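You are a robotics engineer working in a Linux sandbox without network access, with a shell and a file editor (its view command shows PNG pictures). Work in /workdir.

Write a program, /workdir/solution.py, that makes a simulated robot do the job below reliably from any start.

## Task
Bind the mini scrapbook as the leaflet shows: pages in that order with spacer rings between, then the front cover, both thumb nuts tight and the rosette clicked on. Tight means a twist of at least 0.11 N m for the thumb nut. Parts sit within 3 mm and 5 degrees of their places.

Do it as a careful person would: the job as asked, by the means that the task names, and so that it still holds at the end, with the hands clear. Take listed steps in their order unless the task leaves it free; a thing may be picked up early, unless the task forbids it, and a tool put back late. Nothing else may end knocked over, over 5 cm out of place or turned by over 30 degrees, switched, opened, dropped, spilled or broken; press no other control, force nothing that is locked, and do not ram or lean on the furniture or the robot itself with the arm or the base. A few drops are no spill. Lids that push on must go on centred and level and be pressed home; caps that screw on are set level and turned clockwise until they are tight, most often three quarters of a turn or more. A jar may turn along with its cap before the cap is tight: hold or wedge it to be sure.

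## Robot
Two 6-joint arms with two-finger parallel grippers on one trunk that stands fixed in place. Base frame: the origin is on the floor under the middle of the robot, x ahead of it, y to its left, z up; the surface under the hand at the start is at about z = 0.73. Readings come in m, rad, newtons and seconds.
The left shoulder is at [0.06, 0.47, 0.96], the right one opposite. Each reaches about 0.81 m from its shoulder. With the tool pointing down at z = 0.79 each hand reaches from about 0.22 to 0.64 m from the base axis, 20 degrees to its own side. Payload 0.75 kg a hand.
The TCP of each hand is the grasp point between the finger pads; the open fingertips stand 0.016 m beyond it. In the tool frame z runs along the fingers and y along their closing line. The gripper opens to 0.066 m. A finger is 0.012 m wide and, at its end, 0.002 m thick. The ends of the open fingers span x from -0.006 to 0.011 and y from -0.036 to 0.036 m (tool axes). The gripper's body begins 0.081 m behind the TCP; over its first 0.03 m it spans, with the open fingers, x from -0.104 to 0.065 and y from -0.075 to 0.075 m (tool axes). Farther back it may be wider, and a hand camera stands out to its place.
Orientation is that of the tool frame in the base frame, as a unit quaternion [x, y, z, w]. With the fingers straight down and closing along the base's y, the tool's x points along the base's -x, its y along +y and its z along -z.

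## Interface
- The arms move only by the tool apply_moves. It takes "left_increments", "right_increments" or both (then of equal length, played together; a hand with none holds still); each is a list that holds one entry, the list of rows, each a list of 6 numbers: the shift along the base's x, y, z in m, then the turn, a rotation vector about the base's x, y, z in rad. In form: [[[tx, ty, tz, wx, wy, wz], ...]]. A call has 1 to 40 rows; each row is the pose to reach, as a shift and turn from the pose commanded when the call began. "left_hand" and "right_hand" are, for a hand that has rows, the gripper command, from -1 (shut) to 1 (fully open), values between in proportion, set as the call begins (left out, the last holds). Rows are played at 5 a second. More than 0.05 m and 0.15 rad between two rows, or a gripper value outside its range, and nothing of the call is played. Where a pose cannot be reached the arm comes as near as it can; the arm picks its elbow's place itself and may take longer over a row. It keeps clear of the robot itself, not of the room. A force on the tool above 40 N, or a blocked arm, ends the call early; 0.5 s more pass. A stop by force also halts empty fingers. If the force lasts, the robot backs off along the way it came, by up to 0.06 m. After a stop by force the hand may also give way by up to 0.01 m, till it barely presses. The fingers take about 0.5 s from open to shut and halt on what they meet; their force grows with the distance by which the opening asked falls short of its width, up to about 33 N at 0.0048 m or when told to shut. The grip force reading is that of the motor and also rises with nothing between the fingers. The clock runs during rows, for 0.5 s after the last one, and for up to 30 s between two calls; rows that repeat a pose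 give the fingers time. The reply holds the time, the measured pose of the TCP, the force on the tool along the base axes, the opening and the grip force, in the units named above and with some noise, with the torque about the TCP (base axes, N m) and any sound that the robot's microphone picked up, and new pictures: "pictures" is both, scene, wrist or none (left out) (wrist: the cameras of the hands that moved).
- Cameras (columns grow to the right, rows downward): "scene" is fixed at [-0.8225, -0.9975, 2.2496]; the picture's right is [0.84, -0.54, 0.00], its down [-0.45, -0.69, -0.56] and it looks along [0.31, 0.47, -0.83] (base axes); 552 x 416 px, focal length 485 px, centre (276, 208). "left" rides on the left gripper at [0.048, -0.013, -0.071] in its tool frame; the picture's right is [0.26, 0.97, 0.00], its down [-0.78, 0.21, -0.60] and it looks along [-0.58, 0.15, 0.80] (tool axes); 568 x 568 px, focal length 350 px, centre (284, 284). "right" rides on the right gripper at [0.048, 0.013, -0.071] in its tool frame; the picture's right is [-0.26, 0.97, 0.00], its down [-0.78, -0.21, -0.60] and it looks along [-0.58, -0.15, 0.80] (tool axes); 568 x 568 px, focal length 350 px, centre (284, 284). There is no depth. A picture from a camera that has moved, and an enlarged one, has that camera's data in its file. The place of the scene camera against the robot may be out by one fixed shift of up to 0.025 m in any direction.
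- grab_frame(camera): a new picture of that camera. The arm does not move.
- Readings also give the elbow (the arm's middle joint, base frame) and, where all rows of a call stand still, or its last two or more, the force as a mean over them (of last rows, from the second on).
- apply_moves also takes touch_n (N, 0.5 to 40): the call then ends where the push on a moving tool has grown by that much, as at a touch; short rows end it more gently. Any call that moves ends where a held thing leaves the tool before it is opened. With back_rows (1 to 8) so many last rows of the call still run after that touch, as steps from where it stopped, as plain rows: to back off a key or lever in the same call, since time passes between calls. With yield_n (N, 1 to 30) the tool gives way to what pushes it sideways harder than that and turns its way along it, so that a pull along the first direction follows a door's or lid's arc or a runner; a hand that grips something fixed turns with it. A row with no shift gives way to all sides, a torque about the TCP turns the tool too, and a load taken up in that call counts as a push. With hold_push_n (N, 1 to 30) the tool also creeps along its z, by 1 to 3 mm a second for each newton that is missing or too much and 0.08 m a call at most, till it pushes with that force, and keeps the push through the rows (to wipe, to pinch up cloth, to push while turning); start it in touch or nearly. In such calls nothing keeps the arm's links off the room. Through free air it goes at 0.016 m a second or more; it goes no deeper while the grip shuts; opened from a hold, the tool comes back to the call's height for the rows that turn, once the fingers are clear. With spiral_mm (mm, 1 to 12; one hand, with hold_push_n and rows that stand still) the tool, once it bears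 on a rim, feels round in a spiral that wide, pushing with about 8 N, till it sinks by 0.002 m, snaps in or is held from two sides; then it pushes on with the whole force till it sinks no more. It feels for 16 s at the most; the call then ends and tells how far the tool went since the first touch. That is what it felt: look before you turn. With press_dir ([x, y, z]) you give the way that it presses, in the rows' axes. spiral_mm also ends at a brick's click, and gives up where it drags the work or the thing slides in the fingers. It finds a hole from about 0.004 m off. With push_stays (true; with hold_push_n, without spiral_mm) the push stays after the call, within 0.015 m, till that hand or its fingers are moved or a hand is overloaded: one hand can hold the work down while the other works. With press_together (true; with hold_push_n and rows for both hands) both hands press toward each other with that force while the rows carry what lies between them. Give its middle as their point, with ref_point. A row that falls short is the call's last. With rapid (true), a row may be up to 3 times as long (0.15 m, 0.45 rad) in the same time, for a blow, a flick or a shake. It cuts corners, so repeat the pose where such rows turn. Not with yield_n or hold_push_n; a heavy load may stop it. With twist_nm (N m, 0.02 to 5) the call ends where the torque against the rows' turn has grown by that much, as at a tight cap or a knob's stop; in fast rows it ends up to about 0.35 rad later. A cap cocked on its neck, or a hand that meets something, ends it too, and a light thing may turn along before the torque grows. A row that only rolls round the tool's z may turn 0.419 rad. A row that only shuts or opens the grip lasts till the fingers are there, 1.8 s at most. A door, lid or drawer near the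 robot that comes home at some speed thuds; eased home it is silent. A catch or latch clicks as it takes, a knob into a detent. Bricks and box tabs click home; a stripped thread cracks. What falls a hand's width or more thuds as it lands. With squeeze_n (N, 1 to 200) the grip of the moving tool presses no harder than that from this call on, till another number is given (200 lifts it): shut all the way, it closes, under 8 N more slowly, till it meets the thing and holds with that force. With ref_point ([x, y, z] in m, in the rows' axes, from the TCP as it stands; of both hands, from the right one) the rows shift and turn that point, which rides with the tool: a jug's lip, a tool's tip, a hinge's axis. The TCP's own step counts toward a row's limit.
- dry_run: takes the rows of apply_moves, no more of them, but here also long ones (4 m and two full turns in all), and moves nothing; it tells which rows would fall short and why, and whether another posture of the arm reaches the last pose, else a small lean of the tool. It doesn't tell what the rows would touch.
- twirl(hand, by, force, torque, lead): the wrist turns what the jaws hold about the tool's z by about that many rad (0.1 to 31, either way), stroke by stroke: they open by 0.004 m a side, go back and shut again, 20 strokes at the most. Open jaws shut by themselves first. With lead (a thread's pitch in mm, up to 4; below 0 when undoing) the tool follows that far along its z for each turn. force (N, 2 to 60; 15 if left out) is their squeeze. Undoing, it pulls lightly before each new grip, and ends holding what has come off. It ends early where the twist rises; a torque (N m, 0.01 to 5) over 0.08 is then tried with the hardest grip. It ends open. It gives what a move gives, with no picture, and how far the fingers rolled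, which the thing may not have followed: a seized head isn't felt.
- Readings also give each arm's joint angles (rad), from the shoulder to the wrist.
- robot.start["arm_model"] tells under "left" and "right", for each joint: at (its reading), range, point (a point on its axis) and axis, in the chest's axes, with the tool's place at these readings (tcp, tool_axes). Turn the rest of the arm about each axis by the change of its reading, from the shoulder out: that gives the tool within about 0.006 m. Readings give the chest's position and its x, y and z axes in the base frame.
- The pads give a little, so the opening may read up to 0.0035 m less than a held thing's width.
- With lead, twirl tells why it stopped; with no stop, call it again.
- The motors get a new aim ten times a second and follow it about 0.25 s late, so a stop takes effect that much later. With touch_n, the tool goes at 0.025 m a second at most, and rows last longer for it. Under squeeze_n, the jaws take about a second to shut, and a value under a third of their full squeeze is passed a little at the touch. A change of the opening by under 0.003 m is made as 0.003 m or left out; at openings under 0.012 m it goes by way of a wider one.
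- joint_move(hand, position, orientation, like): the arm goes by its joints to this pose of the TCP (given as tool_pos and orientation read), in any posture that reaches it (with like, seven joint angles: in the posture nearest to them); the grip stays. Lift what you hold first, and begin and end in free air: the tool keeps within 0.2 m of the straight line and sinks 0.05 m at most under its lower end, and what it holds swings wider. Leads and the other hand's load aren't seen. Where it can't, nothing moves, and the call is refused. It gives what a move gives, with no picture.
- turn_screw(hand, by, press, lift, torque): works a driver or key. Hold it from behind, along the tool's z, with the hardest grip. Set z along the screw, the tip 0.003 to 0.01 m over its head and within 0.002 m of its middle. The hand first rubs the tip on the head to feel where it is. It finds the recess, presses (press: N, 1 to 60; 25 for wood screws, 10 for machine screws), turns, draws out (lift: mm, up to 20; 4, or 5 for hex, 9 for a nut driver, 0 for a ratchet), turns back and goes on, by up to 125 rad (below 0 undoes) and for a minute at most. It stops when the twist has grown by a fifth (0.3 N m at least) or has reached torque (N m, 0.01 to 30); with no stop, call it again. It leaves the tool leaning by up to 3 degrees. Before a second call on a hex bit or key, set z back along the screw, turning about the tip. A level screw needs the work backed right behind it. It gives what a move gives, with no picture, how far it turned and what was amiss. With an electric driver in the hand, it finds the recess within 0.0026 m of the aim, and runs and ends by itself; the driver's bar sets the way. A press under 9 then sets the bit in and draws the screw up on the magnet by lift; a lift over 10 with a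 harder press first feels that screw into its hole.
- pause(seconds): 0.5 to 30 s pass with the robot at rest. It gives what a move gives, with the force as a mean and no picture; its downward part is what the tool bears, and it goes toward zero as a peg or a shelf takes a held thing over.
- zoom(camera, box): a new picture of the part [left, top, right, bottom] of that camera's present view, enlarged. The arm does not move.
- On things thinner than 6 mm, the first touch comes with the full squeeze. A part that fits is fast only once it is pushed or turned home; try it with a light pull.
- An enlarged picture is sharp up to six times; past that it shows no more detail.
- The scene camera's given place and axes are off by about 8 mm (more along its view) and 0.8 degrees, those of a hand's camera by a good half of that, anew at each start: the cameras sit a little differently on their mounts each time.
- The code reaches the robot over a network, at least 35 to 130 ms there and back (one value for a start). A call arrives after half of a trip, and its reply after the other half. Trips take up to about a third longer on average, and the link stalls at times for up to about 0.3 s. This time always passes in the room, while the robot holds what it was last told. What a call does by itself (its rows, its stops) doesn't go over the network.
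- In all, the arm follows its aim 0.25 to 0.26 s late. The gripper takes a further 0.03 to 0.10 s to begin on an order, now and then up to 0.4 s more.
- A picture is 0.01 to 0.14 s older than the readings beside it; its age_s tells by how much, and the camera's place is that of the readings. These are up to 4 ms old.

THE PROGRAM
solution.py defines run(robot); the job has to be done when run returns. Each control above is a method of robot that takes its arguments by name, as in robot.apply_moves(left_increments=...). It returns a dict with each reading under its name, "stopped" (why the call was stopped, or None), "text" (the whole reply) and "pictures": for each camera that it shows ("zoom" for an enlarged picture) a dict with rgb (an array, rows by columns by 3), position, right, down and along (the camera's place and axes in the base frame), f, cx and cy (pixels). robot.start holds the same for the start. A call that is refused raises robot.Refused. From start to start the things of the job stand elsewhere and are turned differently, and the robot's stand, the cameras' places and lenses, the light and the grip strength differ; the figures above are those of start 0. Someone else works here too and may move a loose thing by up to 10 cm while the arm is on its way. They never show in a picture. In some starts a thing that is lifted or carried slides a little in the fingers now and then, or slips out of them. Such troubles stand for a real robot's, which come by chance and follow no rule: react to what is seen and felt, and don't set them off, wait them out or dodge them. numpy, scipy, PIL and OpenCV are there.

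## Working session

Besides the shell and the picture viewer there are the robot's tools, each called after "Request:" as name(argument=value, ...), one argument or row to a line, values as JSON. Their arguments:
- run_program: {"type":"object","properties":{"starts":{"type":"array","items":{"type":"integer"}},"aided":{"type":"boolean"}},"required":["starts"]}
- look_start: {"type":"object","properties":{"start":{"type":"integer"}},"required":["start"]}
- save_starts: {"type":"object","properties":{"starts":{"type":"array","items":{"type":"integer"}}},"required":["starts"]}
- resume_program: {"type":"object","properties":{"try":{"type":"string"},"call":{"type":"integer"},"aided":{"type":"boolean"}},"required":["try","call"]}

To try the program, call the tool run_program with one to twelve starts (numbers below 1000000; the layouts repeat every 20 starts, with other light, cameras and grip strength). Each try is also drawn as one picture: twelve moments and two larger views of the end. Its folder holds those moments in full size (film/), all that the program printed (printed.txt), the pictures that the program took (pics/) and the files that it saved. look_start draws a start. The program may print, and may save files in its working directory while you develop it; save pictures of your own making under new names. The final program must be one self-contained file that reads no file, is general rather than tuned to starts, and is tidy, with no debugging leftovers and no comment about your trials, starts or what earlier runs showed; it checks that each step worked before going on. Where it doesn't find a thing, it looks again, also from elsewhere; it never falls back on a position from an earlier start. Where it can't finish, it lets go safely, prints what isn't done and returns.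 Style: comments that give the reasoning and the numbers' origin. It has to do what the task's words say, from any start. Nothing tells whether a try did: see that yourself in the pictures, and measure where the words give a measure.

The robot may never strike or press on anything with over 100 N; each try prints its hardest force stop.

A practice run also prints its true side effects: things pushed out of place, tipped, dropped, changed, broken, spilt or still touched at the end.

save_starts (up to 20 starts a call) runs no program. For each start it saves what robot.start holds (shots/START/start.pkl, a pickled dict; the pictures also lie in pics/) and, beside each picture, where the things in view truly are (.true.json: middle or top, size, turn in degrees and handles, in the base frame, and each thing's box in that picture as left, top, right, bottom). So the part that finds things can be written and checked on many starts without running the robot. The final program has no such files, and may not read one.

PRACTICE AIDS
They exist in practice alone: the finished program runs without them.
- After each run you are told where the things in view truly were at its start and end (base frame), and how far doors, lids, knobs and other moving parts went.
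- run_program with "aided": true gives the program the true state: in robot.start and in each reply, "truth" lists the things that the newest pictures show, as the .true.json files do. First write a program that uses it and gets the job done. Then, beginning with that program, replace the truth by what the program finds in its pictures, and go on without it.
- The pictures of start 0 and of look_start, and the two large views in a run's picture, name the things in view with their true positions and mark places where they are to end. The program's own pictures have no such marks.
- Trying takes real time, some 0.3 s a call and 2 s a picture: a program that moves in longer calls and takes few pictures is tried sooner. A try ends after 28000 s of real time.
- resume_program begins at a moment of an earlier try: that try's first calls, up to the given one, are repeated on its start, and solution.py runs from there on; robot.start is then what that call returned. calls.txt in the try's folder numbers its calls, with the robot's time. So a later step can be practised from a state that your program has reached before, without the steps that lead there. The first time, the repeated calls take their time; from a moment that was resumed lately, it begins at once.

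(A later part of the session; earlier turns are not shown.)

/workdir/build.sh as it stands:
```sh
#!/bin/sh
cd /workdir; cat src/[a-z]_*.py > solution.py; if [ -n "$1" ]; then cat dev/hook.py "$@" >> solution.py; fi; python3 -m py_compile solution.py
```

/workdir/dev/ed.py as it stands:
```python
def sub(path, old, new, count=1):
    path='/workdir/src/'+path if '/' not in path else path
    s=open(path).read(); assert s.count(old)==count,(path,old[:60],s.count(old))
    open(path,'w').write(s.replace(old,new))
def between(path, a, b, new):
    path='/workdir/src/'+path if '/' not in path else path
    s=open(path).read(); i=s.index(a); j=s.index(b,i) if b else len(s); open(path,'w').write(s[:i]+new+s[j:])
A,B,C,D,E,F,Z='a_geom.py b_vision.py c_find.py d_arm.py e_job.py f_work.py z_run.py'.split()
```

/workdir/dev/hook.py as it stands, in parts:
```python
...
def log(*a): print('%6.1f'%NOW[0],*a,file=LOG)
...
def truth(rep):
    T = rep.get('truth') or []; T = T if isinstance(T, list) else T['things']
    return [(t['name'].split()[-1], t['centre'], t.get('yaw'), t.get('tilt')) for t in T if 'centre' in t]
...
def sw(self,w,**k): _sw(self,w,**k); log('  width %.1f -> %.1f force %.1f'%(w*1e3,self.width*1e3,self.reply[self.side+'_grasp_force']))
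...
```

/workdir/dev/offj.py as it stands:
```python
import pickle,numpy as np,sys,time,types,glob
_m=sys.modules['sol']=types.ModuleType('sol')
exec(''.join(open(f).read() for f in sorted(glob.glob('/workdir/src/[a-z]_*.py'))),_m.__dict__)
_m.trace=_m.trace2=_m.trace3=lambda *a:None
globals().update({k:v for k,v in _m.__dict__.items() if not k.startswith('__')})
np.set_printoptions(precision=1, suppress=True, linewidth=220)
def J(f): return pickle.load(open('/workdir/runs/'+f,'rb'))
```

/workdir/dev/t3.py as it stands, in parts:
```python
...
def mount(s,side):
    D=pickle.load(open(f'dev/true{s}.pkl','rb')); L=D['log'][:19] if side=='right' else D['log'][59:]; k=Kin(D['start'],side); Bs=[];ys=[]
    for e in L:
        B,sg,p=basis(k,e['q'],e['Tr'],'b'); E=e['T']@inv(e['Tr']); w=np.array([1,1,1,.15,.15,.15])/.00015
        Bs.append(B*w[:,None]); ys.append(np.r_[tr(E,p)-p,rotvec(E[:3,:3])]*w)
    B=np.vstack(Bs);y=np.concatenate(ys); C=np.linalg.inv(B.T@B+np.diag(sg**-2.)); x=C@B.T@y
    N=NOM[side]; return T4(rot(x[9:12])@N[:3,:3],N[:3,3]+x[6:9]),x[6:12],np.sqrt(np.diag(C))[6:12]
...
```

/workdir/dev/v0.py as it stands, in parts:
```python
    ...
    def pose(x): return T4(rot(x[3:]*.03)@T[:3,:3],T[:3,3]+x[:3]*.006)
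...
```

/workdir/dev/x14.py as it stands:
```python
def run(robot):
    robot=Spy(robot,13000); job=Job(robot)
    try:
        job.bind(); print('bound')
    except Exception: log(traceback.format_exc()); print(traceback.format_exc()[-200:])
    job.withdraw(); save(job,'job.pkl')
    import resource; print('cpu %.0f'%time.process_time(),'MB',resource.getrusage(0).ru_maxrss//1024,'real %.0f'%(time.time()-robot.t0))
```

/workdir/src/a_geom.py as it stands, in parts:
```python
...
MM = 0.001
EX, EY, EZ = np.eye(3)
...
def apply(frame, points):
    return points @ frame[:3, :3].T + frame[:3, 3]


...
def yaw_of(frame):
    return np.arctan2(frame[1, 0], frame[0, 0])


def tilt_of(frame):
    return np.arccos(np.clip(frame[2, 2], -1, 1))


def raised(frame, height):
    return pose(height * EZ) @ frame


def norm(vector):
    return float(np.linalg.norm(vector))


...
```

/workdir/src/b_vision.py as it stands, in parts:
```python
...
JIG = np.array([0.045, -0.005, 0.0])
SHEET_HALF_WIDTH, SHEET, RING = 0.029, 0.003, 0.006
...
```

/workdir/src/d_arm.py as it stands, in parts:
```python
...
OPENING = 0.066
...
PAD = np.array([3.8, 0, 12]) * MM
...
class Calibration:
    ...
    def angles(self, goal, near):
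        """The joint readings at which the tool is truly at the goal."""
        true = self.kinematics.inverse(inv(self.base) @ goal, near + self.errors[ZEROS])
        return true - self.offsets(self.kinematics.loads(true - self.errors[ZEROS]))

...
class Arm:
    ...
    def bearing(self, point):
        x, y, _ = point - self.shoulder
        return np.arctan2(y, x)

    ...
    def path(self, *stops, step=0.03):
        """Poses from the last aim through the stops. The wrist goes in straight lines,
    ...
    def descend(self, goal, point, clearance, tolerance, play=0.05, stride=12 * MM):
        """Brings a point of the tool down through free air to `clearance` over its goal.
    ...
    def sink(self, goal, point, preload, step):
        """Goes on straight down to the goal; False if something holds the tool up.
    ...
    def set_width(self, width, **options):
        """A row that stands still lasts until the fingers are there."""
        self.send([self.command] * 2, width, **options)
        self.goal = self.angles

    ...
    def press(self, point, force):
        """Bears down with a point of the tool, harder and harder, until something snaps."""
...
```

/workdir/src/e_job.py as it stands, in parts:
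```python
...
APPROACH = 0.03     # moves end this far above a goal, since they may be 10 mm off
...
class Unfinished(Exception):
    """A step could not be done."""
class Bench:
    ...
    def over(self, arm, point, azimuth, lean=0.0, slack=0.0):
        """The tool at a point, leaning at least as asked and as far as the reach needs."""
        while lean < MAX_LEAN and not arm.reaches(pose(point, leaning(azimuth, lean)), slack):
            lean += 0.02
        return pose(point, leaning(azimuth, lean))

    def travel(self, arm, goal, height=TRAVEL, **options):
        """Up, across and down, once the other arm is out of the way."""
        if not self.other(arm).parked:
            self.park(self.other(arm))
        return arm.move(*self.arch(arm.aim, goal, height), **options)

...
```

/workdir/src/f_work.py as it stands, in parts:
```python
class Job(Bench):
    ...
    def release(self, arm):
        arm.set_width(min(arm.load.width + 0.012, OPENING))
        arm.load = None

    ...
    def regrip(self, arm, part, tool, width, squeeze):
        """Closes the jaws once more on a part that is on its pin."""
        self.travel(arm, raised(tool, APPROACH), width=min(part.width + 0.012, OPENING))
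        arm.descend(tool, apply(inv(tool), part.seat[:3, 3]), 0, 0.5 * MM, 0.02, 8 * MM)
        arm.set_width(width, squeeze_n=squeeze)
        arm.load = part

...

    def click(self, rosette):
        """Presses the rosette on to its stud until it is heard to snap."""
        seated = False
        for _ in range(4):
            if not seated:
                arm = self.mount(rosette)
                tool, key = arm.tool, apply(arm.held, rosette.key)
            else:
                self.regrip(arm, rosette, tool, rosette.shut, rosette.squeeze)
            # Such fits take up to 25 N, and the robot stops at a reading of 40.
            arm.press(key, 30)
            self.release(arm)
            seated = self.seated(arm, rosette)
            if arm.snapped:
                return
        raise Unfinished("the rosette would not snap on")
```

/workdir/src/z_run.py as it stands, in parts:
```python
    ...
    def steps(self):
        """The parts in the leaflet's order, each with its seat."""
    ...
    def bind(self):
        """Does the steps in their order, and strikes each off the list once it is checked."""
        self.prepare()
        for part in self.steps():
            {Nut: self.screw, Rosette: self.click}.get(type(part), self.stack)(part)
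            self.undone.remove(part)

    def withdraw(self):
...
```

```bash
cd /workdir && for s in 100 101 102 106 107 109 110 113 115 116 118 119; do echo -n "$s: "; awk '/> click/{p=1} p' runs/036_start$s/log.txt | awk '/width 22.0/{printf "[close w%s f%s] ",$5,$7; t=1} /left the tool/{printf "LEFT "} /> thread/{t=1} t&&/see rosette/{printf "see %s ",$5; t=0} /sink 0.0/{for(i=1;i<=NF;i++) if($i=="w") printf "w%s ",$(i+1)} /snap/{printf "SNAP "} /press/{p=$3} /> release/{printf "push %s ",p}'; echo; done; cat src/c_find.py | sed -n 1,107p; sed -n 1,75p src/b_vision.py
```

```text
100: LEFT [close w21.4 f5.2] see 0.64 w26.9 w26.9 SNAP push 9.0 
101: [close w22.9 f3.7] see 0.94 w27.2 SNAP push 6.5 
102: LEFT LEFT [close w22.9 f3.5] see 1.00 w26.7 SNAP push 6.5 
106: [close w22.6 f2.9] see 0.72 w26.4 w26.4 SNAP push 9.0 
107: [close w23.0 f3.9] see 0.72 w26.9 SNAP push 4.0 
109: LEFT [close w20.5 f5.5] see 0.82 w26.7 w26.7 w26.7 w26.7 SNAP push 6.5 
110: [close w22.9 f3.6] see 1.00 w26.5 SNAP push 9.0 
113: LEFT [close w20.8 f6.3] see 0.94 w26.6 SNAP push  
115: LEFT [close w21.1 f6.9] see 0.27 w27.0 SNAP push 6.5 
116: [close w22.8 f3.7] see 1.00 w27.3 SNAP push 9.0 
118: LEFT LEFT [close w22.5 f1.3] see 0.31 w21.4 push 29.0 LEFT [close w20.8 f5.9] see 0.42 w26.7 SNAP push 9.0 
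119: LEFT [close w22.7 f2.9] see 0.68 w26.9 w26.9 SNAP push 9.0 
def plan_points(low, high, height, step):
    """A level grid of points; rows run along x and columns along y."""
    xs, ys = (np.arange(a, b, step) for a, b in zip(low, high))
    return np.stack(np.meshgrid(xs, ys, [height], indexing="ij"), -1)[:, :, 0]


def blob_response(mask, size, border, step):
    """1 where the mask fills a box of that size and none of the border round it."""
    inner, outer = (2 * np.round(np.array(box)[::-1] / step / 2).astype(int) + 1
                    for box in (size, np.add(size, 2 * border)))
    within, around = (cv2.boxFilter(mask, -1, tuple(box), normalize=False) for box in (inner, outer))
    return within / inner.prod() - (around - within) / (outer.prod() - inner.prod())


def find_mat(view, camera):
    """The mat's pose in the frame that `camera` is given in, good to about 5 mm.

    Slides the pattern of the stands and the jig over a plan view of the picture.
    """
    step = 0.003
    points = plan_points((0.0, -0.8), (0.9, 0.8), MAT_HEIGHT + 0.008, step)
    sheets = {colour: blob_response(view.plan(view.mask(colour), camera, points),
                                    (0.058, 0.128), 0.018, step) for colour in SHEET_COLOURS}
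    any_sheet = np.max(list(sheets.values()), 0)
    rings = blob_response(view.plan(view.mask("wood"), camera, points), (0.018, 0.018), 0.009, step)
    pattern = ([(any_sheet, stand) for stand in SHEET_STANDS] + [(sheets["teal"], JIG[:2])]
               + [(0.3 * rings, stand) for stand in RING_STANDS])
    best = -np.inf, None
    for yaw in np.radians(np.arange(-20, 21, 2)):
        score = 0
        for response, (x, y) in pattern:
            rows, columns, _ = rot(yaw * EZ) @ (x, y, 0) / step
            score += cv2.warpAffine(response, np.array([[1, 0, -columns], [0, 1, -rows]]),
                                    response.shape[::-1])
        if score.max() > best[0]:
            x, y, _ = points.reshape(-1, 3)[score.argmax()]
            best = score.max(), flat_pose(x, y, MAT_HEIGHT, yaw)
    return best[1]


def sheets_on_stands(view, camera):
    """The places of the sheets that this view shows lying on stands, by their colours."""
    masks = {colour: view.mask(colour) for colour in SHEET_COLOURS}
    places = {}
    for x, y in SHEET_STANDS:
        points = plan_points((x - 0.025, y - 0.05), (x + 0.025, y + 0.06), 0.01, 0.002)
        shares = {colour: view.plan(mask, camera, points).mean() for colour, mask in masks.items()}
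        colour = max(shares, key=shares.get)
        if shares[colour] > 0.2:
            places[colour] = flat_pose(x, y, SHEET_STAND_HEIGHT)
    return places


def likely_places(view, camera, thing):
    """Level poses at which the thing's colour and footprint show, the likeliest first."""
    step, height = thing.width / 20 + 0.5 * MM, thing.boxes[0][:, 2].mean()
    points = plan_points(-MAT_HALF - 0.03, MAT_HALF + 0.03, height, step)
    seen = view.plan(view.mask(thing.colour), camera, points)
    half = step * int((np.abs(thing.boxes[0]).max() + 0.025) / step)
    around = plan_points((-half, -half), (half + step / 2,) * 2, 0.0, step)
    best, turns = np.zeros(seen.shape), np.zeros(seen.shape)
    for turn in thing.turns:
        response = cv2.filter2D(seen, -1, thing.footprint((around @ rot(turn * EZ))[..., :2]))
        turns[response > best] = turn
        best = np.maximum(best, response)
    size = 2 * int(thing.width / step / 2) + 1
    peaks = (best > 0.2) & (best == cv2.dilate(best, np.ones((size, size))))
    return [flat_pose(*points[peaks][index, :2], 0.0, turns[peaks][index])
            for index in np.argsort(-best[peaks])]


STARTS = sorted(((i, j) for i in range(-2, 3) for j in range(-2, 3)), key=norm)[:21]


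def locate(view, camera, thing, others, doubt):
    """Fits a thing near its place, and gives the pose and the share of its edges found.

    The columns of `doubt` are twists in the thing's frame, one deviation each. A wide
    search would latch on to other edges, so narrow ones start out along the first two.
    """
    scale = view.focal / norm(apply(thing.place, thing.boxes[0].mean(0)) - camera[:3, 3])
    last = max(3, scale * thing.roughness)
    first = max(0.8 * scale * norm(doubt[:3, 0]), 1.5 * last)
    reaches = np.geomspace(first, last, 3 + int(np.log(first / last) / 0.5))
    best = -1, thing.place
    for start in STARTS:
        fit = Fit(view, lambda eye: visible_edges([thing], eye, others), inv(camera),
                  adjoint(thing.place) @ doubt, reaches, start)
        support = fit.support * min(fit.count / 16, 1)
        if support > best[0] + 0.03:
            best = support, camera @ fit.pose @ thing.place
        if support > 0.85:
            break
    return best[::-1]


def doubts(shifts, turns):
    """Independent deviations along and about the three axes, from mm and degrees."""
    return np.diag(np.r_[np.multiply(shifts, MM), np.radians(turns)])


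def lying(thing, height, tilt):
    """The doubts about a thing that lies somewhere near a guess."""
    height, tilt = np.multiply((height, tilt), thing.shows_depth)
    return doubts((2.5, 2.5, height), (tilt, tilt, 3))


# ---------------------------------------------------------------------------
# The kit. Everything is told in the mat's frame: origin at the middle of its top,
# y along its length, z up. Sizes were measured in pictures of the kit.
# ---------------------------------------------------------------------------
MAT_HEIGHT = 0.748
MAT_HALF = np.array([0.153, 0.389])
MAT_THICKNESS = 0.018
GRID = 0.025
JIG = np.array([0.045, -0.005, 0.0])
SHEET_HALF_WIDTH, SHEET, RING = 0.029, 0.003, 0.006
HOLES = np.array([[-0.019, 0.056, 0.0], [0.019, 0.056, 0.0]])
POST_RADIUS, POST_TOP = 0.0025, 0.060
STUD, STUD_RADIUS, STUD_HEIGHT = np.array([0.0, -0.048, SHEET]), 0.0022, 0.004
SHEET_STANDS = [(x, y) for y in (-0.2, 0.19) for x in (-0.1, 0.0, 0.1)]
RING_STANDS = [(x, y) for y in (-0.32, 0.32) for x in (-0.1, -0.05, 0.0, 0.05, 0.1)]
SHEET_STAND_HEIGHT, RING_STAND_HEIGHT = 0.007, 0.006

# The leaflet's order, from the back cover up.
PAGE_ORDER = ("pink", "yellow", "green", "blue", "purple")
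SHEET_COLOURS = PAGE_ORDER + ("teal",)

# Hues as (log R/G, log B/G) against the grey mat, which cancels light and colour cast.
HUES = {
    "wood": (0.19, -0.29), "yellow": (0.19, -0.80), "blue": (-0.29, 0.28),
    "teal": (-0.39, -0.06), "pink": (0.42, 0.04), "purple": (0.27, 0.37),
    "green": (-0.28, -0.41), "red": (0.69, -0.01),
}


def hue_filter(colour):
    """RGB weights that give 0 on anything grey, shadows included, and 1 on this colour."""
    rgb = np.exp([HUES[colour][0], 0.0, HUES[colour][1]])
    weights = (rgb - rgb.mean()) / rgb.max()
    return weights / (weights @ weights)


BRIGHTNESS = np.full(3, 0.5)
ANY_CHANGE = np.zeros(3)
FILTERS = {colour: hue_filter(colour) for colour in HUES}

# One sample of an edge: its middle, its extent, the way out of the body, the RGB
# weights that fall across it, how far it is trusted, and whether it is a thin dark line.
EDGE = np.dtype([("at", float, 3), ("along", float, 3), ("out", float, 3),
                 ("filter", float, 3), ("trust", float), ("line", bool)])


def edge_samples(at, along, out, weights=ANY_CHANGE, trust=1.0, line=False):
    samples = np.zeros(len(at), EDGE)
    for field, value in zip(EDGE.names, (at, along, out, weights, trust, line)):
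        samples[field] = value
    return samples


def segment(start, end, out, weights=ANY_CHANGE, step=0.005, **more):
    start, end = np.asarray(start, float), np.asarray(end, float)
    count = max(1, round(norm(end - start) / step))
    share = 0.04 + 0.92 * (np.arange(count) + 0.5) / count
    return edge_samples(start + np.outer(share, end - start), 0.9 * (end - start) / count,
                        out, weights, **more)


def circle(centre, radius, weights=ANY_CHANGE, count=24, **more):
    angle = (np.arange(count) + 0.5) * 2 * np.pi / count
    out = np.c_[np.cos(angle), np.sin(angle), np.zeros(count)]
    return edge_samples(centre + radius * out, np.cross(EZ, out) * 2.5 * radius / count,
                        out, weights, **more)


def facing(samples, eye):
    return ((eye - samples["at"]) * samples["out"]).sum(1) > 0


def near_side(samples, eye):
    return samples[facing(samples, eye)]
```

```bash
cd /workdir && python3 - <<'EOF'
import sys; sys.path.insert(0,'dev')
from ed import *
between(F,"    def click(self, rosette):","",'''    def square(self):
        """Lines up the sheets, which the strokes on the nuts shake about by up to 3 mm.

        The open jaws clear the stack by only 3.5 mm a side, and the fingers widen upward. So
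        the tips go down 40 mm from the posts, where no sheet can stick out that far, and close
        lightly on one sheet after another. The lowest page is kept in line by the jig.
        """
        arm, cover = self.right, self.sheets[-1]
        for _ in range(3):
            berth = self.berth(cover)
            tool = self.over(arm, apply(berth, (0, 0.015, SHEET / 2)), yaw_of(berth) + np.pi / 2, 0.1, 0.012)
            tool, free = tool @ pose(-PAD), False
            self.travel(arm, raised(tool, APPROACH), width=OPENING)
            if not arm.descend(tool, PAD, 10 * MM, 0.5 * MM, 0.02):
                continue
            for sheet in self.sheets[:0:-1]:
                free = arm.sink(raised(tool, (sheet.slot - cover.slot)[2, 3]), PAD, 4.5 * MM, 6 * MM)
                arm.set_width(sheet.width - 4 * MM, squeeze_n=8)
                arm.set_width(OPENING)
                if not free:
                    break
            if self.seated(arm, cover) and free and norm((cover.place - berth)[:2, 3]) < 1.5 * MM:
                return

    def click(self, rosette):
        """Presses the rosette on to its stud until it is heard to snap."""
        seated = False
        for _ in range(5):
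            if not seated:
                arm = self.mount(rosette)
                tool, key = arm.tool, apply(arm.held, rosette.key)
            else:
                self.regrip(arm, rosette, tool, rosette.shut, rosette.squeeze)
            # Jaws that have lost it stay at the opening asked. Such fits take up to 25 N,
            # and the robot stops at a reading of 40.
            if seated or arm.width > rosette.shut + 2 * MM:
                arm.press(key, 30)
            self.release(arm)
            seated = self.seated(arm, rosette)
            if arm.snapped:
                return
        raise Unfinished("the rosette would not snap on")
''')
sub(Z,'''        for part in self.steps():
''','''        for part in self.steps():
            if part is self.rosette:
                self.square()
''')
EOF
cat > dev/x15.py <<'EOF'
def book(A): return ' '.join('%d:%d,%d|%d|%d'%(round(t[1][2]*1e3),round(t[1][0]*1e3),round(t[1][1]*1e3),t[2],t[3]) for t in sorted(truth(A.reply),key=lambda t:t[1][2]) if t[0] in('page','cover'))
_sq=Job.square
def square(self):
    log('> square'); sw,mv=Arm.set_width,Arm.move
    def sw2(A,w,**k): sw(A,w,**k); log('   BOOK',book(A),'pad',apply(A.tool,PAD)*1e3)
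    def mv2(A,*a,**k): r=mv(A,*a,**k); log('   MOVE',book(A),'pad',apply(A.tool,PAD)*1e3,'lean %.0f'%(180-np.degrees(tilt_of(A.tool)))); return r
    Arm.set_width,Arm.move=sw2,mv2
    self.robot.grab_frame(camera='scene')
    _sq(self)
    Arm.set_width,Arm.move=sw,mv; log('< square')
Job.square=square
EOF
cat dev/x14.py >> dev/x15.py; ./build.sh dev/x15.py
cat > dev/t24.py <<'EOF'
from offj import *
for s in (100,101,102,106,115,118):
    job=J('036_start%d/job.pkl'%s); A=job.right; cover=job.sheets[-1]; b=job.berth(cover)
    T=job.over(A,apply(b,(0,.015,SHEET/2)),yaw_of(b)+np.pi/2,.1,.012)@pose(-PAD)
    for h in (0,-.036):
        t=raised(T,h); an=A.calibration.angles(t,np.array([A.bearing(t[:3,3]),.5,1.3,0,1.2,0]))
        cam=apply(t,np.array([[.065,0,-.066],[.036,0,-.068],[.0093,0,.0155]]))-JIG*(1,1,0)
        print(s,'lean %.0f'%(180-np.degrees(tilt_of(t))),'wrist %.0f'%(1e3*norm(apply(t,-.2*EZ)-A.shoulder)),an.round(2).tolist(),np.round(cam[:,1:]*1e3).astype(int).tolist())
EOF
cd dev; python3 t24.py
```

```text
100 lean 16 wrist 586 [0.77, 1.05, 0.71, 0.2, 1.21, -0.82] [[-65, 108], [-37, 118], [11, 45]]
100 lean 16 wrist 584 [0.77, 1.1, 0.73, 0.21, 1.14, -0.83] [[-65, 72], [-37, 82], [11, 9]]
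101 lean 6 wrist 539 [0.84, 0.82, 1.14, 0.04, 1.09, -0.8] [[-53, 121], [-24, 126], [10, 45]]
101 lean 6 wrist 537 [0.84, 0.88, 1.16, 0.04, 1.01, -0.81] [[-53, 85], [-24, 90], [10, 9]]
102 lean 6 wrist 579 [0.89, 0.99, 0.8, 0.03, 1.27, -0.67] [[-53, 121], [-24, 126], [10, 46]]
102 lean 6 wrist 577 [0.89, 1.05, 0.82, 0.03, 1.2, -0.68] [[-53, 85], [-24, 90], [10, 10]]
106 lean 17 wrist 588 [0.65, 1.07, 0.67, 0.24, 1.24, -1.11] [[-66, 106], [-39, 117], [11, 45]]
106 lean 17 wrist 587 [0.65, 1.12, 0.69, 0.25, 1.17, -1.13] [[-66, 70], [-39, 81], [11, 9]]
115 lean 29 wrist 595 [0.7, 1.15, 0.57, 0.32, 1.13, -1.01] [[-75, 89], [-51, 105], [12, 44]]
115 lean 29 wrist 595 [0.7, 1.2, 0.59, 0.33, 1.07, -1.04] [[-75, 53], [-51, 69], [12, 8]]
118 lean 30 wrist 594 [0.77, 1.14, 0.59, 0.4, 1.13, -0.95] [[-76, 87], [-52, 103], [13, 44]]
118 lean 30 wrist 594 [0.77, 1.2, 0.6, 0.41, 1.08, -0.98] [[-76, 51], [-52, 67], [13, 8]]
```

```bash
cd /workdir && python3 - <<'EOF'
import sys; sys.path.insert(0,'dev')
from ed import *
sub(F,"apply(berth, (0, 0.015, SHEET / 2)), yaw_of(berth) + np.pi / 2, 0.1, 0.012)","apply(berth, (0, 0.015, SHEET)), yaw_of(berth) + np.pi / 2, 0.1, 0.004)")
EOF
./build.sh dev/x15.py
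```

```text
(no output)
```

Request:
run_program(
  starts=[121,126,135,138,139,123],
  aided=true,
)

```text
start 121: the program ran to its end; ended at 546 s after 534 calls; force stops 0; side effects: none; picture: runs/037_start121/film.png
truly, at the start (base frame, m): photo page middle [0.383, -0.269, 0.759], turned -90.0 degrees; spacer ring middle [0.283, -0.39, 0.757], turned -90.0 degrees; photo page middle [0.483, 0.121, 0.759], turned -90.0 degrees; spacer ring middle [0.333, 0.25, 0.757], turned -90.0 degrees; spacer ring middle [0.333, -0.39, 0.757], turned -90.0 degrees; photo page middle [0.283, -0.269, 0.759], turned -90.0 degrees; spacer ring middle [0.383, 0.25, 0.757], turned -90.0 degrees; spacer ring middle [0.383, -0.39, 0.757], turned -90.0 degrees; photo page middle [0.283, 0.121, 0.759], turned -90.0 degrees; spacer ring middle [0.433, 0.25, 0.757], turned -90.0 degrees; spacer ring middle [0.433, -0.39, 0.757], turned -90.0 degrees; photo page middle [0.483, -0.269, 0.759], turned -90.0 degrees; spacer ring middle [0.483, -0.39, 0.757], turned -90.0 degrees; front cover middle [0.383, 0.12, 0.758], turned -90.0 degrees; back cover middle [0.428, -0.075, 0.778], turned -90.0 degrees; binding board middle [0.383, -0.07, 0.744], turned -90.0 degrees
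truly, at the end (base frame, m): photo page middle [0.428, -0.074, 0.755], turned -90.0 degrees; photo page middle [0.427, -0.073, 0.764], turned -89.0 degrees; photo page middle [0.427, -0.073, 0.773], turned -89.0 degrees; spacer ring middle [0.408, -0.018, 0.775], turned -126.0 degrees; spacer ring middle [0.446, -0.018, 0.775], turned -61.0 degrees; photo page middle [0.308, 0.101, 0.758], turned -88.0 degrees; spacer ring middle [0.433, 0.25, 0.757], turned -90.0 degrees; spacer ring middle [0.433, -0.39, 0.757], turned -90.0 degrees; photo page middle [0.483, -0.269, 0.759], turned -90.0 degrees; spacer ring middle [0.483, 0.25, 0.757], turned -90.0 degrees; spacer ring middle [0.483, -0.39, 0.757], turned -90.0 degrees; front cover middle [0.383, 0.12, 0.758], turned -90.0 degrees; thumb nut middle [0.308, -0.005, 0.753], turned 90.0 degrees; thumb nut middle [0.308, -0.065, 0.753], turned 90.0 degrees; snap rosette middle [0.29, -0.14, 0.757], turned -81.0 degrees; binding board middle [0.383, -0.07, 0.744], turned -90.0 degrees
                           ~^^^^^^^^^^^^^
  File "solution.py", line 1410, in pick
    raise Unfinished(f"the {part.name} could not be picked up")
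sol.Unfinished: the blue page could not be picked up

cpu 25 MB 146 real 1245

start 126: the program ran to its end; ended at 1219 s after 1004 calls; force stops 0; side effects: none; picture: runs/037_start126/film.png
truly, at the start (base frame, m): photo page middle [0.483, -0.27, 0.759], turned -90.0 degrees; spacer ring middle [0.383, 0.25, 0.757], turned -90.0 degrees; spacer ring middle [0.383, -0.39, 0.757], turned -90.0 degrees; photo page middle [0.583, 0.12, 0.759], turned -90.0 degrees; spacer ring middle [0.433, 0.25, 0.757], turned -90.0 degrees; spacer ring middle [0.433, -0.39, 0.757], turned -90.0 degrees; photo page middle [0.383, -0.27, 0.759], turned -90.0 degrees; spacer ring middle [0.483, -0.39, 0.757], turned -90.0 degrees; photo page middle [0.383, 0.12, 0.759], turned -90.0 degrees; spacer ring middle [0.533, -0.39, 0.757], turned -90.0 degrees; photo page middle [0.583, -0.27, 0.759], turned -90.0 degrees; spacer ring middle [0.583, 0.25, 0.757], turned -90.0 degrees; spacer ring middle [0.583, -0.39, 0.757], turned -90.0 degrees; front cover middle [0.483, 0.12, 0.758], turned -90.0 degrees; thumb nut middle [0.391, 0.008, 0.753], turned 1.0 degrees; thumb nut middle [0.408, -0.065, 0.753], turned 90.0 degrees
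truly, at the end (base frame, m): photo page middle [0.527, -0.075, 0.755], turned -90.0 degrees; photo page middle [0.528, -0.075, 0.764], turned -89.0 degrees; photo page middle [0.528, -0.075, 0.773], turned -89.0 degrees; photo page middle [0.527, -0.075, 0.782], turned -89.0 degrees; photo page middle [0.528, -0.075, 0.791], turned -88.0 degrees; front cover middle [0.529, -0.076, 0.799], turned -88.0 degrees; thumb nut middle [0.508, -0.02, 0.804], turned -69.0 degrees; snap rosette middle [0.531, -0.124, 0.808], turned 88.0 degrees; binding board middle [0.483, -0.07, 0.744], turned -90.0 degrees; back cover middle [0.527, -0.076, 0.778], turned -90.0 degrees
truly, parts that move: brown carton back bottom flap turns from 90 (shut) to 0 (open) degrees: 0 at the start, 0 to 0 on the way, 0 at the end
bound
cpu 47 MB 147 real 4872

start 135: the program ran to its end; ended at 1237 s after 997 calls; force stops 0; side effects: none; picture: runs/037_start135/film.png
truly, at the start (base frame, m): photo page middle [0.483, -0.22, 0.759], turned -90.0 degrees; spacer ring middle [0.383, 0.3, 0.757], turned -90.0 degrees; spacer ring middle [0.383, -0.34, 0.757], turned -90.0 degrees; photo page middle [0.583, 0.17, 0.759], turned -90.0 degrees; spacer ring middle [0.433, 0.3, 0.757], turned -90.0 degrees; spacer ring middle [0.433, -0.34, 0.757], turned -90.0 degrees; photo page middle [0.383, -0.22, 0.759], turned -90.0 degrees; spacer ring middle [0.483, 0.3, 0.757], turned -90.0 degrees; spacer ring middle [0.483, -0.34, 0.757], turned -90.0 degrees; photo page middle [0.383, 0.17, 0.759], turned -90.0 degrees; spacer ring middle [0.533, -0.34, 0.757], turned -90.0 degrees; photo page middle [0.583, -0.22, 0.759], turned -90.0 degrees; spacer ring middle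 [0.583, 0.3, 0.757], turned -90.0 degrees; spacer ring middle [0.583, -0.34, 0.757], turned -90.0 degrees; front cover middle [0.483, 0.17, 0.758], turned -90.0 degrees; thumb nut middle [0.408, 0.045, 0.753], turned 90.0 degrees
truly, at the end (base frame, m): photo page middle [0.528, -0.025, 0.755], turned -90.0 degrees; photo page middle [0.527, -0.024, 0.764], turned -90.0 degrees; photo page middle [0.528, -0.024, 0.773], turned -89.0 degrees; photo page middle [0.527, -0.024, 0.782], turned -90.0 degrees; photo page middle [0.527, -0.024, 0.791], turned -90.0 degrees; front cover middle [0.526, -0.025, 0.799], turned -91.0 degrees; thumb nut middle [0.509, 0.031, 0.804], turned 67.0 degrees; snap rosette middle [0.525, -0.073, 0.808], turned -154.0 degrees; binding board middle [0.483, -0.02, 0.744], turned -90.0 degrees; back cover middle [0.527, -0.025, 0.778], turned -90.0 degrees
bound
cpu 52 MB 148 real 4530

start 138: the program ran to its end; ended at 1139 s after 910 calls; force stops 0; side effects: none; picture: runs/037_start138/film.png
truly, at the start (base frame, m): photo page middle [0.433, -0.169, 0.759], turned -90.0 degrees; spacer ring middle [0.333, 0.35, 0.757], turned -90.0 degrees; spacer ring middle [0.333, -0.29, 0.757], turned -90.0 degrees; photo page middle [0.533, 0.221, 0.759], turned -90.0 degrees; spacer ring middle [0.383, 0.35, 0.757], turned -90.0 degrees; spacer ring middle [0.383, -0.29, 0.757], turned -90.0 degrees; photo page middle [0.333, -0.169, 0.759], turned -90.0 degrees; spacer ring middle [0.433, -0.29, 0.757], turned -90.0 degrees; photo page middle [0.333, 0.221, 0.759], turned -90.0 degrees; spacer ring middle [0.483, -0.29, 0.757], turned -90.0 degrees; photo page middle [0.533, -0.169, 0.759], turned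 -90.0 degrees; spacer ring middle [0.533, 0.35, 0.757], turned -90.0 degrees; spacer ring middle [0.533, -0.29, 0.757], turned -90.0 degrees; front cover middle [0.433, 0.22, 0.758], turned -90.0 degrees; thumb nut middle [0.358, 0.095, 0.753], turned 90.0 degrees; thumb nut middle [0.358, 0.035, 0.753], turned 90.0 degrees
truly, at the end (base frame, m): photo page middle [0.478, 0.025, 0.755], turned -90.0 degrees; photo page middle [0.476, 0.025, 0.764], turned -91.0 degrees; photo page middle [0.476, 0.025, 0.773], turned -91.0 degrees; photo page middle [0.477, 0.026, 0.782], turned -91.0 degrees; spacer ring middle [0.458, 0.08, 0.784], turned -21.0 degrees; photo page middle [0.477, 0.026, 0.791], turned -90.0 degrees; spacer ring middle [0.458, 0.081, 0.792], turned -55.0 degrees; front cover middle [0.477, 0.025, 0.799], turned -89.0 degrees; thumb nut middle [0.458, 0.081, 0.804], turned 60.0 degrees; snap rosette middle [0.478, -0.023, 0.808], turned 105.0 degrees; pink baby t-shirt middle [0.66, -0.516, 0.752], its own corners (two of the hem, then the upper outer ends) [[0.707, -0.543, 0.732], [0.647, -0.573, 0.732], [0.612, -0.545, 0.731], [0.739, -0.449, 0.731]], the middle of its top edge [0.631, -0.523, 0.76], 28% lying open; binding board middle [0.433, 0.03, 0.744], turned -90.0 degrees; back cover middle [0.477, 0.025, 0.778], turned -90.0 degrees
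bound
cpu 45 MB 148 real 3130

start 139: the program ran to its end; ended at 1129 s after 983 calls; force stops 0; side effects: none; picture: runs/037_start139/film.png
truly, at the start (base frame, m): photo page middle [0.383, -0.27, 0.759], turned -90.0 degrees; photo page middle [0.483, 0.12, 0.759], turned -90.0 degrees; photo page middle [0.283, -0.27, 0.759], turned -90.0 degrees; spacer ring middle [0.383, 0.25, 0.757], turned -90.0 degrees; spacer ring middle [0.383, -0.39, 0.757], turned -90.0 degrees; photo page middle [0.283, 0.12, 0.759], turned -90.0 degrees; spacer ring middle [0.433, 0.25, 0.757], turned -90.0 degrees; spacer ring middle [0.433, -0.39, 0.757], turned -90.0 degrees; photo page middle [0.483, -0.27, 0.759], turned -90.0 degrees; spacer ring middle [0.483, -0.39, 0.757], turned -90.0 degrees; front cover middle [0.383, 0.12, 0.758], turned -90.0 degrees; thumb nut middle [0.308, -0.005, 0.753], turned 90.0 degrees; thumb nut middle [0.316, -0.06, 0.753], turned -22.0 degrees; back cover middle [0.428, -0.075, 0.778], turned -90.0 degrees; binding board middle [0.383, -0.07, 0.744], turned -90.0 degrees; pink baby t-shirt middle [0.61, -0.616, 0.752], its own corners (two of the hem, then the upper outer ends) [[0.657, -0.643, 0.732], [0.597, -0.673, 0.732], [0.562, -0.645, 0.731], [0.688, -0.549, 0.731]], the middle of its top edge [0.581, -0.623, 0.76], 28% lying open
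truly, at the end (base frame, m): photo page middle [0.428, -0.075, 0.755], turned -91.0 degrees; photo page middle [0.426, -0.074, 0.764], turned -91.0 degrees; photo page middle [0.426, -0.074, 0.773], turned -90.0 degrees; photo page middle [0.425, -0.074, 0.782], turned -92.0 degrees; photo page middle [0.425, -0.075, 0.791], turned -91.0 degrees; front cover middle [0.428, -0.075, 0.799], turned -89.0 degrees; binding board middle [0.383, -0.07, 0.744], turned -90.0 degrees; back cover middle [0.427, -0.075, 0.778], turned -90.0 degrees; pink baby t-shirt middle [0.61, -0.616, 0.752], its own corners (two of the hem, then the upper outer ends) [[0.657, -0.643, 0.732], [0.597, -0.673, 0.732], [0.562, -0.645, 0.731], [0.688, -0.549, 0.731]], the middle of its top edge [0.581, -0.623, 0.76], 28% lying open; mini scrapbook leaflet middle [0.716, -0.136, 0.863], turned -106.0 degrees
                             ~^^^^^^^^^^^^^
  File "solution.py", line 1410, in pick
    raise Unfinished(f"the {part.name} could not be picked up")
sol.Unfinished: the rosette could not be picked up

cpu 71 MB 148 real 3219

start 123: the program ran to its end; ended at 1025 s after 869 calls; force stops 0; side effects: none; picture: runs/037_start123/film.png
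truly, at the start (base frame, m): photo page middle [0.383, -0.22, 0.759], turned -90.0 degrees; spacer ring middle [0.283, 0.3, 0.757], turned -90.0 degrees; photo page middle [0.483, 0.17, 0.759], turned -90.0 degrees; spacer ring middle [0.333, 0.3, 0.757], turned -90.0 degrees; photo page middle [0.283, -0.22, 0.759], turned -90.0 degrees; spacer ring middle [0.383, 0.3, 0.757], turned -90.0 degrees; spacer ring middle [0.383, -0.34, 0.757], turned -90.0 degrees; photo page middle [0.283, 0.17, 0.759], turned -90.0 degrees; spacer ring middle [0.433, 0.3, 0.757], turned -90.0 degrees; spacer ring middle [0.433, -0.34, 0.757], turned -90.0 degrees; photo page middle [0.483, -0.22, 0.759], turned -90.0 degrees; spacer ring middle [0.483, -0.34, 0.757], turned -90.0 degrees; front cover middle [0.383, 0.17, 0.758], turned -90.0 degrees; thumb nut middle [0.308, 0.045, 0.753], turned 90.0 degrees; thumb nut middle [0.308, -0.015, 0.753], turned 90.0 degrees; back cover middle [0.428, -0.025, 0.778], turned -90.0 degrees
truly, at the end (base frame, m): photo page middle [0.428, -0.025, 0.755], turned -91.0 degrees; photo page middle [0.429, -0.024, 0.764], turned -90.0 degrees; photo page middle [0.427, -0.024, 0.773], turned -91.0 degrees; photo page middle [0.427, -0.024, 0.782], turned -91.0 degrees; photo page middle [0.428, -0.024, 0.791], turned -91.0 degrees; front cover middle [0.427, -0.024, 0.799], turned -91.0 degrees; thumb nut middle [0.409, 0.031, 0.804], turned 99.0 degrees; thumb nut middle [0.447, 0.031, 0.804], turned 73.0 degrees; snap rosette middle [0.426, -0.072, 0.808], turned 57.0 degrees; pink baby t-shirt middle [0.61, -0.566, 0.752], its own corners (two of the hem, then the upper outer ends) [[0.657, -0.593, 0.732], [0.597, -0.623, 0.732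], [0.562, -0.595, 0.731], [0.688, -0.499, 0.731]], the middle of its top edge [0.581, -0.573, 0.76], 28% lying open; binding board middle [0.383, -0.02, 0.744], turned -90.0 degrees; back cover middle [0.428, -0.025, 0.778], turned -91.0 degrees
bound
cpu 42 MB 149 real 2788
```

```bash
cd /workdir
awk '/> stack blue/{p=1} p' runs/037_start121/log.txt | grep -v -E "PIC" | cut -c1-150 | awk '/ desc /{d=$0; n++; next} {if(n){print "   ("n" desc) " substr(d,9); n=0} print}' | head -90
```

```text
 423.0 > stack blue page
 423.0 > pick blue page
 423.0 > plan blue page
 423.0   plan left lean 17 at [-100.  190.    7.] yaw 0
 425.6    l see blue page 0.98 [-0.1 -0.2 -0.5] 0.2
   (8 desc)   l desc [ 0.6 -0.2  0.6] 0.3 [ 2.3 -2.5  4.1] w 66.0 lead -1.1 []
 433.7   width 0.0 -> 57.4 force 18.2
 433.7 TRUTH page(283,120,760|-90|0)
 433.7    l see blue page 0.88 [-0.5 -0.7  0.3] 0.4
 435.1 > thread left
 438.1 TEXT stopped in row 6 (left hand): the held thing left the tool; the commanded pose is now the measured one
 438.8 < thread False
 438.8 > release left
 440.2   width 66.0 -> 66.0 force 0.1
 440.2 > pick blue page
 440.2 > plan blue page
 440.2   plan left lean 17 at [-100.1  189.8    6.5] yaw 0
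 442.0 TRUTH page(308,100,759|-88|11)
 442.0    l see blue page 0.11 [-0.8 -6.4 -0.2] 1.9
 442.0 > search blue page
 445.0    l see blue page 0.93 [-1.8  0.6  6.5] 10.3
 445.0 > plan blue page
 445.0   plan right lean 28 at [-76.  169.8   6.5] yaw 2
 450.9    r see blue page 1.00 [ 0.6  0.6 -0.7] 11.3
   (13 desc)   r desc [0.8 0.6 5.1] 0.5 [-5.1 -8.2  9.8] w 66.0 lead 9.9 []
 462.6 > plan blue page
 462.6   plan right lean 29 at [-75.6 170.4   5.7] yaw 2
 464.4 TRUTH page(308,100,758|-88|11)
 464.4    r see blue page 1.00 [0.1 0.2 0.1] 11.3
   (11 desc)   r desc [1.6 3.8 5. ] 0.2 [ -8.9 -16.8  15.7] w 65.0 lead 10.8 []
 474.8 > plan blue page
 474.8   plan right lean 29 at [-75.5 170.5   5.8] yaw 2
 476.6    r see blue page 1.00 [ 0.  -0.2 -0.1] 11.3
   (14 desc)   r desc [-0.7  2.6  4. ] 0.1 [ 1.9 10.4 16.1] w 63.8 lead 11.4 []
 489.3 > plan blue page
 489.3   plan right lean 29 at [-75.5 170.3   5.7] yaw 2
 491.1    r see blue page 1.00 [-0.1 -0.1 -0.4] 11.3
   (11 desc)   r desc [3.2 5.2 5.3] -0.2 [ 2.9  3.8 11.2] w 65.2 lead 10.9 []
 501.2 > plan blue page
 501.2   plan right lean 29 at [-75.7 170.2   5.3] yaw 2
 503.2    r see blue page 1.00 [-0.1  0.2  0.6] 11.4
   (13 desc)   r desc [0.4 1.5 5.1] 0.6 [ 2.7  4.  10.7] w 65.6 lead 8.9 []
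 515.2 > plan blue page
 515.2   plan right lean 29 at [-75.7 170.5   5.9] yaw 2
 517.0    r see blue page 1.00 [ 0.1 -0.  -0.4] 11.2
   (13 desc)   r desc [0.7 1.9 5.7] -0.2 [-4.5 -9.3 11.2] w 66.0 lead 11.9 []
 528.4 > plan blue page
 528.4   plan right lean 29 at [-75.6 170.5   5.6] yaw 2
 530.3    r see blue page 1.00 [ 0.1 -0.3 -0. ] 11.3
   (10 desc)   r desc [2.4 3.5 5.1] -0.1 [ -8.3 -17.1  14. ] w 65.0 lead 9.5 []
 539.9 Traceback (most recent call last):
  File "solution.py", line 1891, in run
    job.bind(); print('bound')
    ~~~~~~~~^^
  File "solution.py", line 1775, in bind
    {Nut: self.screw, Rosette: self.click}.get(type(part), self.stack)(part)
    ~~~~~~~~~~~~~~~~~~~~~~~~~~~~~~~~~~~~~~~~~~~~~~~~~~~~~~~~~~~~~~~~~~^^^^^^
  File "solution.py", line 1855, in g
    log('>',name,*[getattr(x,'name',getattr(x,'side','')) for x in a]); r=f(self,*a,**k)
                                                                          ~^^^^^^^^^^^^^
  File "solution.py", line 1558, in stack
    arm = self.pick(part)
  File "solution.py", line 1855, in g
    log('>',name,*[getattr(x,'name',getattr(x,'side','')) for x in a]); r=f(self,*a,**k)
                                                                          ~^^^^^^^^^^^^^
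  File "solution.py", line 1410, in pick
    raise Unfinished(f"the {part.name} could not be picked up")
sol.Unfinished: the blue page could not be picked up

 540.9   width 66.0 -> 65.2 force 0.0
```

```bash
cd /workdir && awk '/> click/{p=1} p' runs/037_start139/log.txt | grep -v -E "PIC" | cut -c1-150 | awk '/ desc /{d=$0; n++; next} {if(n){print "   ("n" desc) " substr(d,9); n=0} print}' | head -70
```

```text
 963.2 > click rosette
 963.2 > mount rosette
 963.2 > pick rosette
 963.2 > search rosette
 965.9    r see rosette 0.98 [-0.1 -1.2 -0. ] 0.0
 965.9 > plan rosette
 965.9   plan right lean 6 at [-75.4 -62.5  -0. ] yaw 55
 968.8    r see rosette 1.00 [ 0.2  0.4 -0. ] 0.0
   (6 desc)   r desc [ 0.4 -0.1  0.7] -0.2 [ 0.6 -1.1  3.1] w 42.0 lead -1.0 []
 975.9 TEXT stopped in row 2 (right hand): the held thing left the tool; the commanded pose is now the measured one
 977.0 TEXT stopped (right hand): the held thing left the tool; the commanded pose is now the measured one
 977.0   width 22.0 -> 22.3 force 0.8
 978.8 > thread right
 980.8 TRUTH page(425,-75,791|-91|0) rosette(308,-132,757|94|0)
 980.8    r see rosette 0.14 [ 0.1 -0.  15.8] 0.3
 980.8    r see stud 0.93 [ 2.2  0.7 -0. ] 0.0
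   (10 desc)   r desc [ 0.  -0.8  2. ] 0.0 [2.  0.8 4.1] w 21.8 lead 0.2 [([308, -132, 757], 0)]
 988.2    r sink 0.0 [ 0.  -0.8  5. ] 0.0 [2.  0.8 4.1] w 21.8 lead 0.2 [([308, -132, 757], 0)]
 988.9    r sink 0.0 [ 0.3 -0.8  1.3] 0.0 [2.2 1.6 3.3] w 21.8 lead 0.2 [([308, -132, 757], 0)]
 989.7    r sink 0.0 [ 0.2 -0.7 -0.9] 0.0 [1.5 0.4 3.9] w 21.8 lead -0.5 [([308, -132, 757], 0)]
 989.7 < thread True
 989.7 > release right
 990.8   width 38.5 -> 38.9 force 0.1
 990.8 > seated right rosette
 993.4    r see rosette 0.31 [ 7.5  9.2 -0. ] 0.0
 993.4    r see back cover 0.00 [0. 0. 0.] 0.0
 995.3    r see rosette 0.27 [ 3.9  1.7 -0. ] 0.0
 995.3    r see back cover 0.00 [ 0.  0. -0.] 0.0
 997.3    r see rosette 0.29 [ 7.3  3.2 -0. ] 0.0
 997.3    r see back cover 0.00 [0. 0. 0.] 0.0
 997.3 < seated None
 997.3 > mount rosette
 997.3 > pick rosette
 997.3 > search rosette
 999.2    r see rosette 0.96 [-1.3 -0.7  0. ] 0.0
 999.2 > plan rosette
 999.2   plan right lean 6 at [-74.8 -62.    0. ] yaw 55
1001.9    r see rosette 1.00 [ 0.  -0.2 -0. ] 0.0
   (6 desc)   r desc [ 0.5 -0.2  0.6] -0.1 [1.7 1.2 4. ] w 41.8 lead 1.1 []
1008.8 TEXT stopped in row 2 (right hand): the held thing left the tool; the commanded pose is now the measured one
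1010.0   width 22.0 -> 19.7 force 17.6
1011.9 > thread right
1014.0 TRUTH rosette(301,-125,759|106|59)
1014.0    r see rosette 0.04 [ 0.   0.  -8.5] 0.1
1014.0    r see stud 0.96 [-0. -0.  0.] 0.0
   (13 desc)   r desc [-0.7  0.7  0.9] 0.3 [0.9 1.1 2.9] w 22.1 lead -4.9 [([301, -125, 759], 59)]
1024.0    r sink 0.0 [-0.7  0.7  3.9] 0.3 [0.9 1.1 2.9] w 22.1 lead -4.9 [([301, -125, 759], 59)]
1024.8    r sink 1.4 [-0.6  1.   2.4] 0.1 [-0.4 -1.   3.2] w 22.1 lead -3.4 [([301, -125, 759], 59)]
1025.5    r sink 2.1 [-0.3  1.4  1.4] 0.2 [1.  1.5 3.8] w 22.1 lead -2.6 [([301, -125, 759], 59)]
1026.3    r sink 1.6 [-0.5  0.8 -0.4] 0.2 [-0.2  0.1  3.1] w 22.1 lead -2.9 [([301, -125, 759], 59)]
1026.3 < thread True
1026.3 > release right
1027.5   width 38.5 -> 37.9 force 0.0
1027.5 > seated right rosette
1030.0    r see rosette 0.27 [5.8 2.  0. ] 0.0
1030.0    r see back cover 0.00 [ 0.  0. -0.] 0.0
1031.9    r see rosette 0.46 [10.7 17.8 -0. ] 0.0
1031.9    r see back cover 0.00 [ 0.  0. -0.] 0.0
1033.9    r see rosette 0.26 [ 7.4  3.2 -0. ] 0.0
1033.9    r see back cover 0.00 [ 0.  0. -0.] 0.0
1033.9 < seated None
1033.9 > mount rosette
1033.9 > pick rosette
1033.9 > search rosette
1035.8    r see rosette 0.29 [-10.7   5.7  -0. ] 0.0
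1035.8    r see rosette 0.62 [ 1.2 -0.5 -0. ] 0.0
1035.8 > plan rosette
1035.8   plan right lean 6 at [-82.4 -54.5   6. ] yaw 56
1039.1    r see rosette 0.37 [-4.3  2.  -0. ] 0.0
1039.1 > search rosette
```

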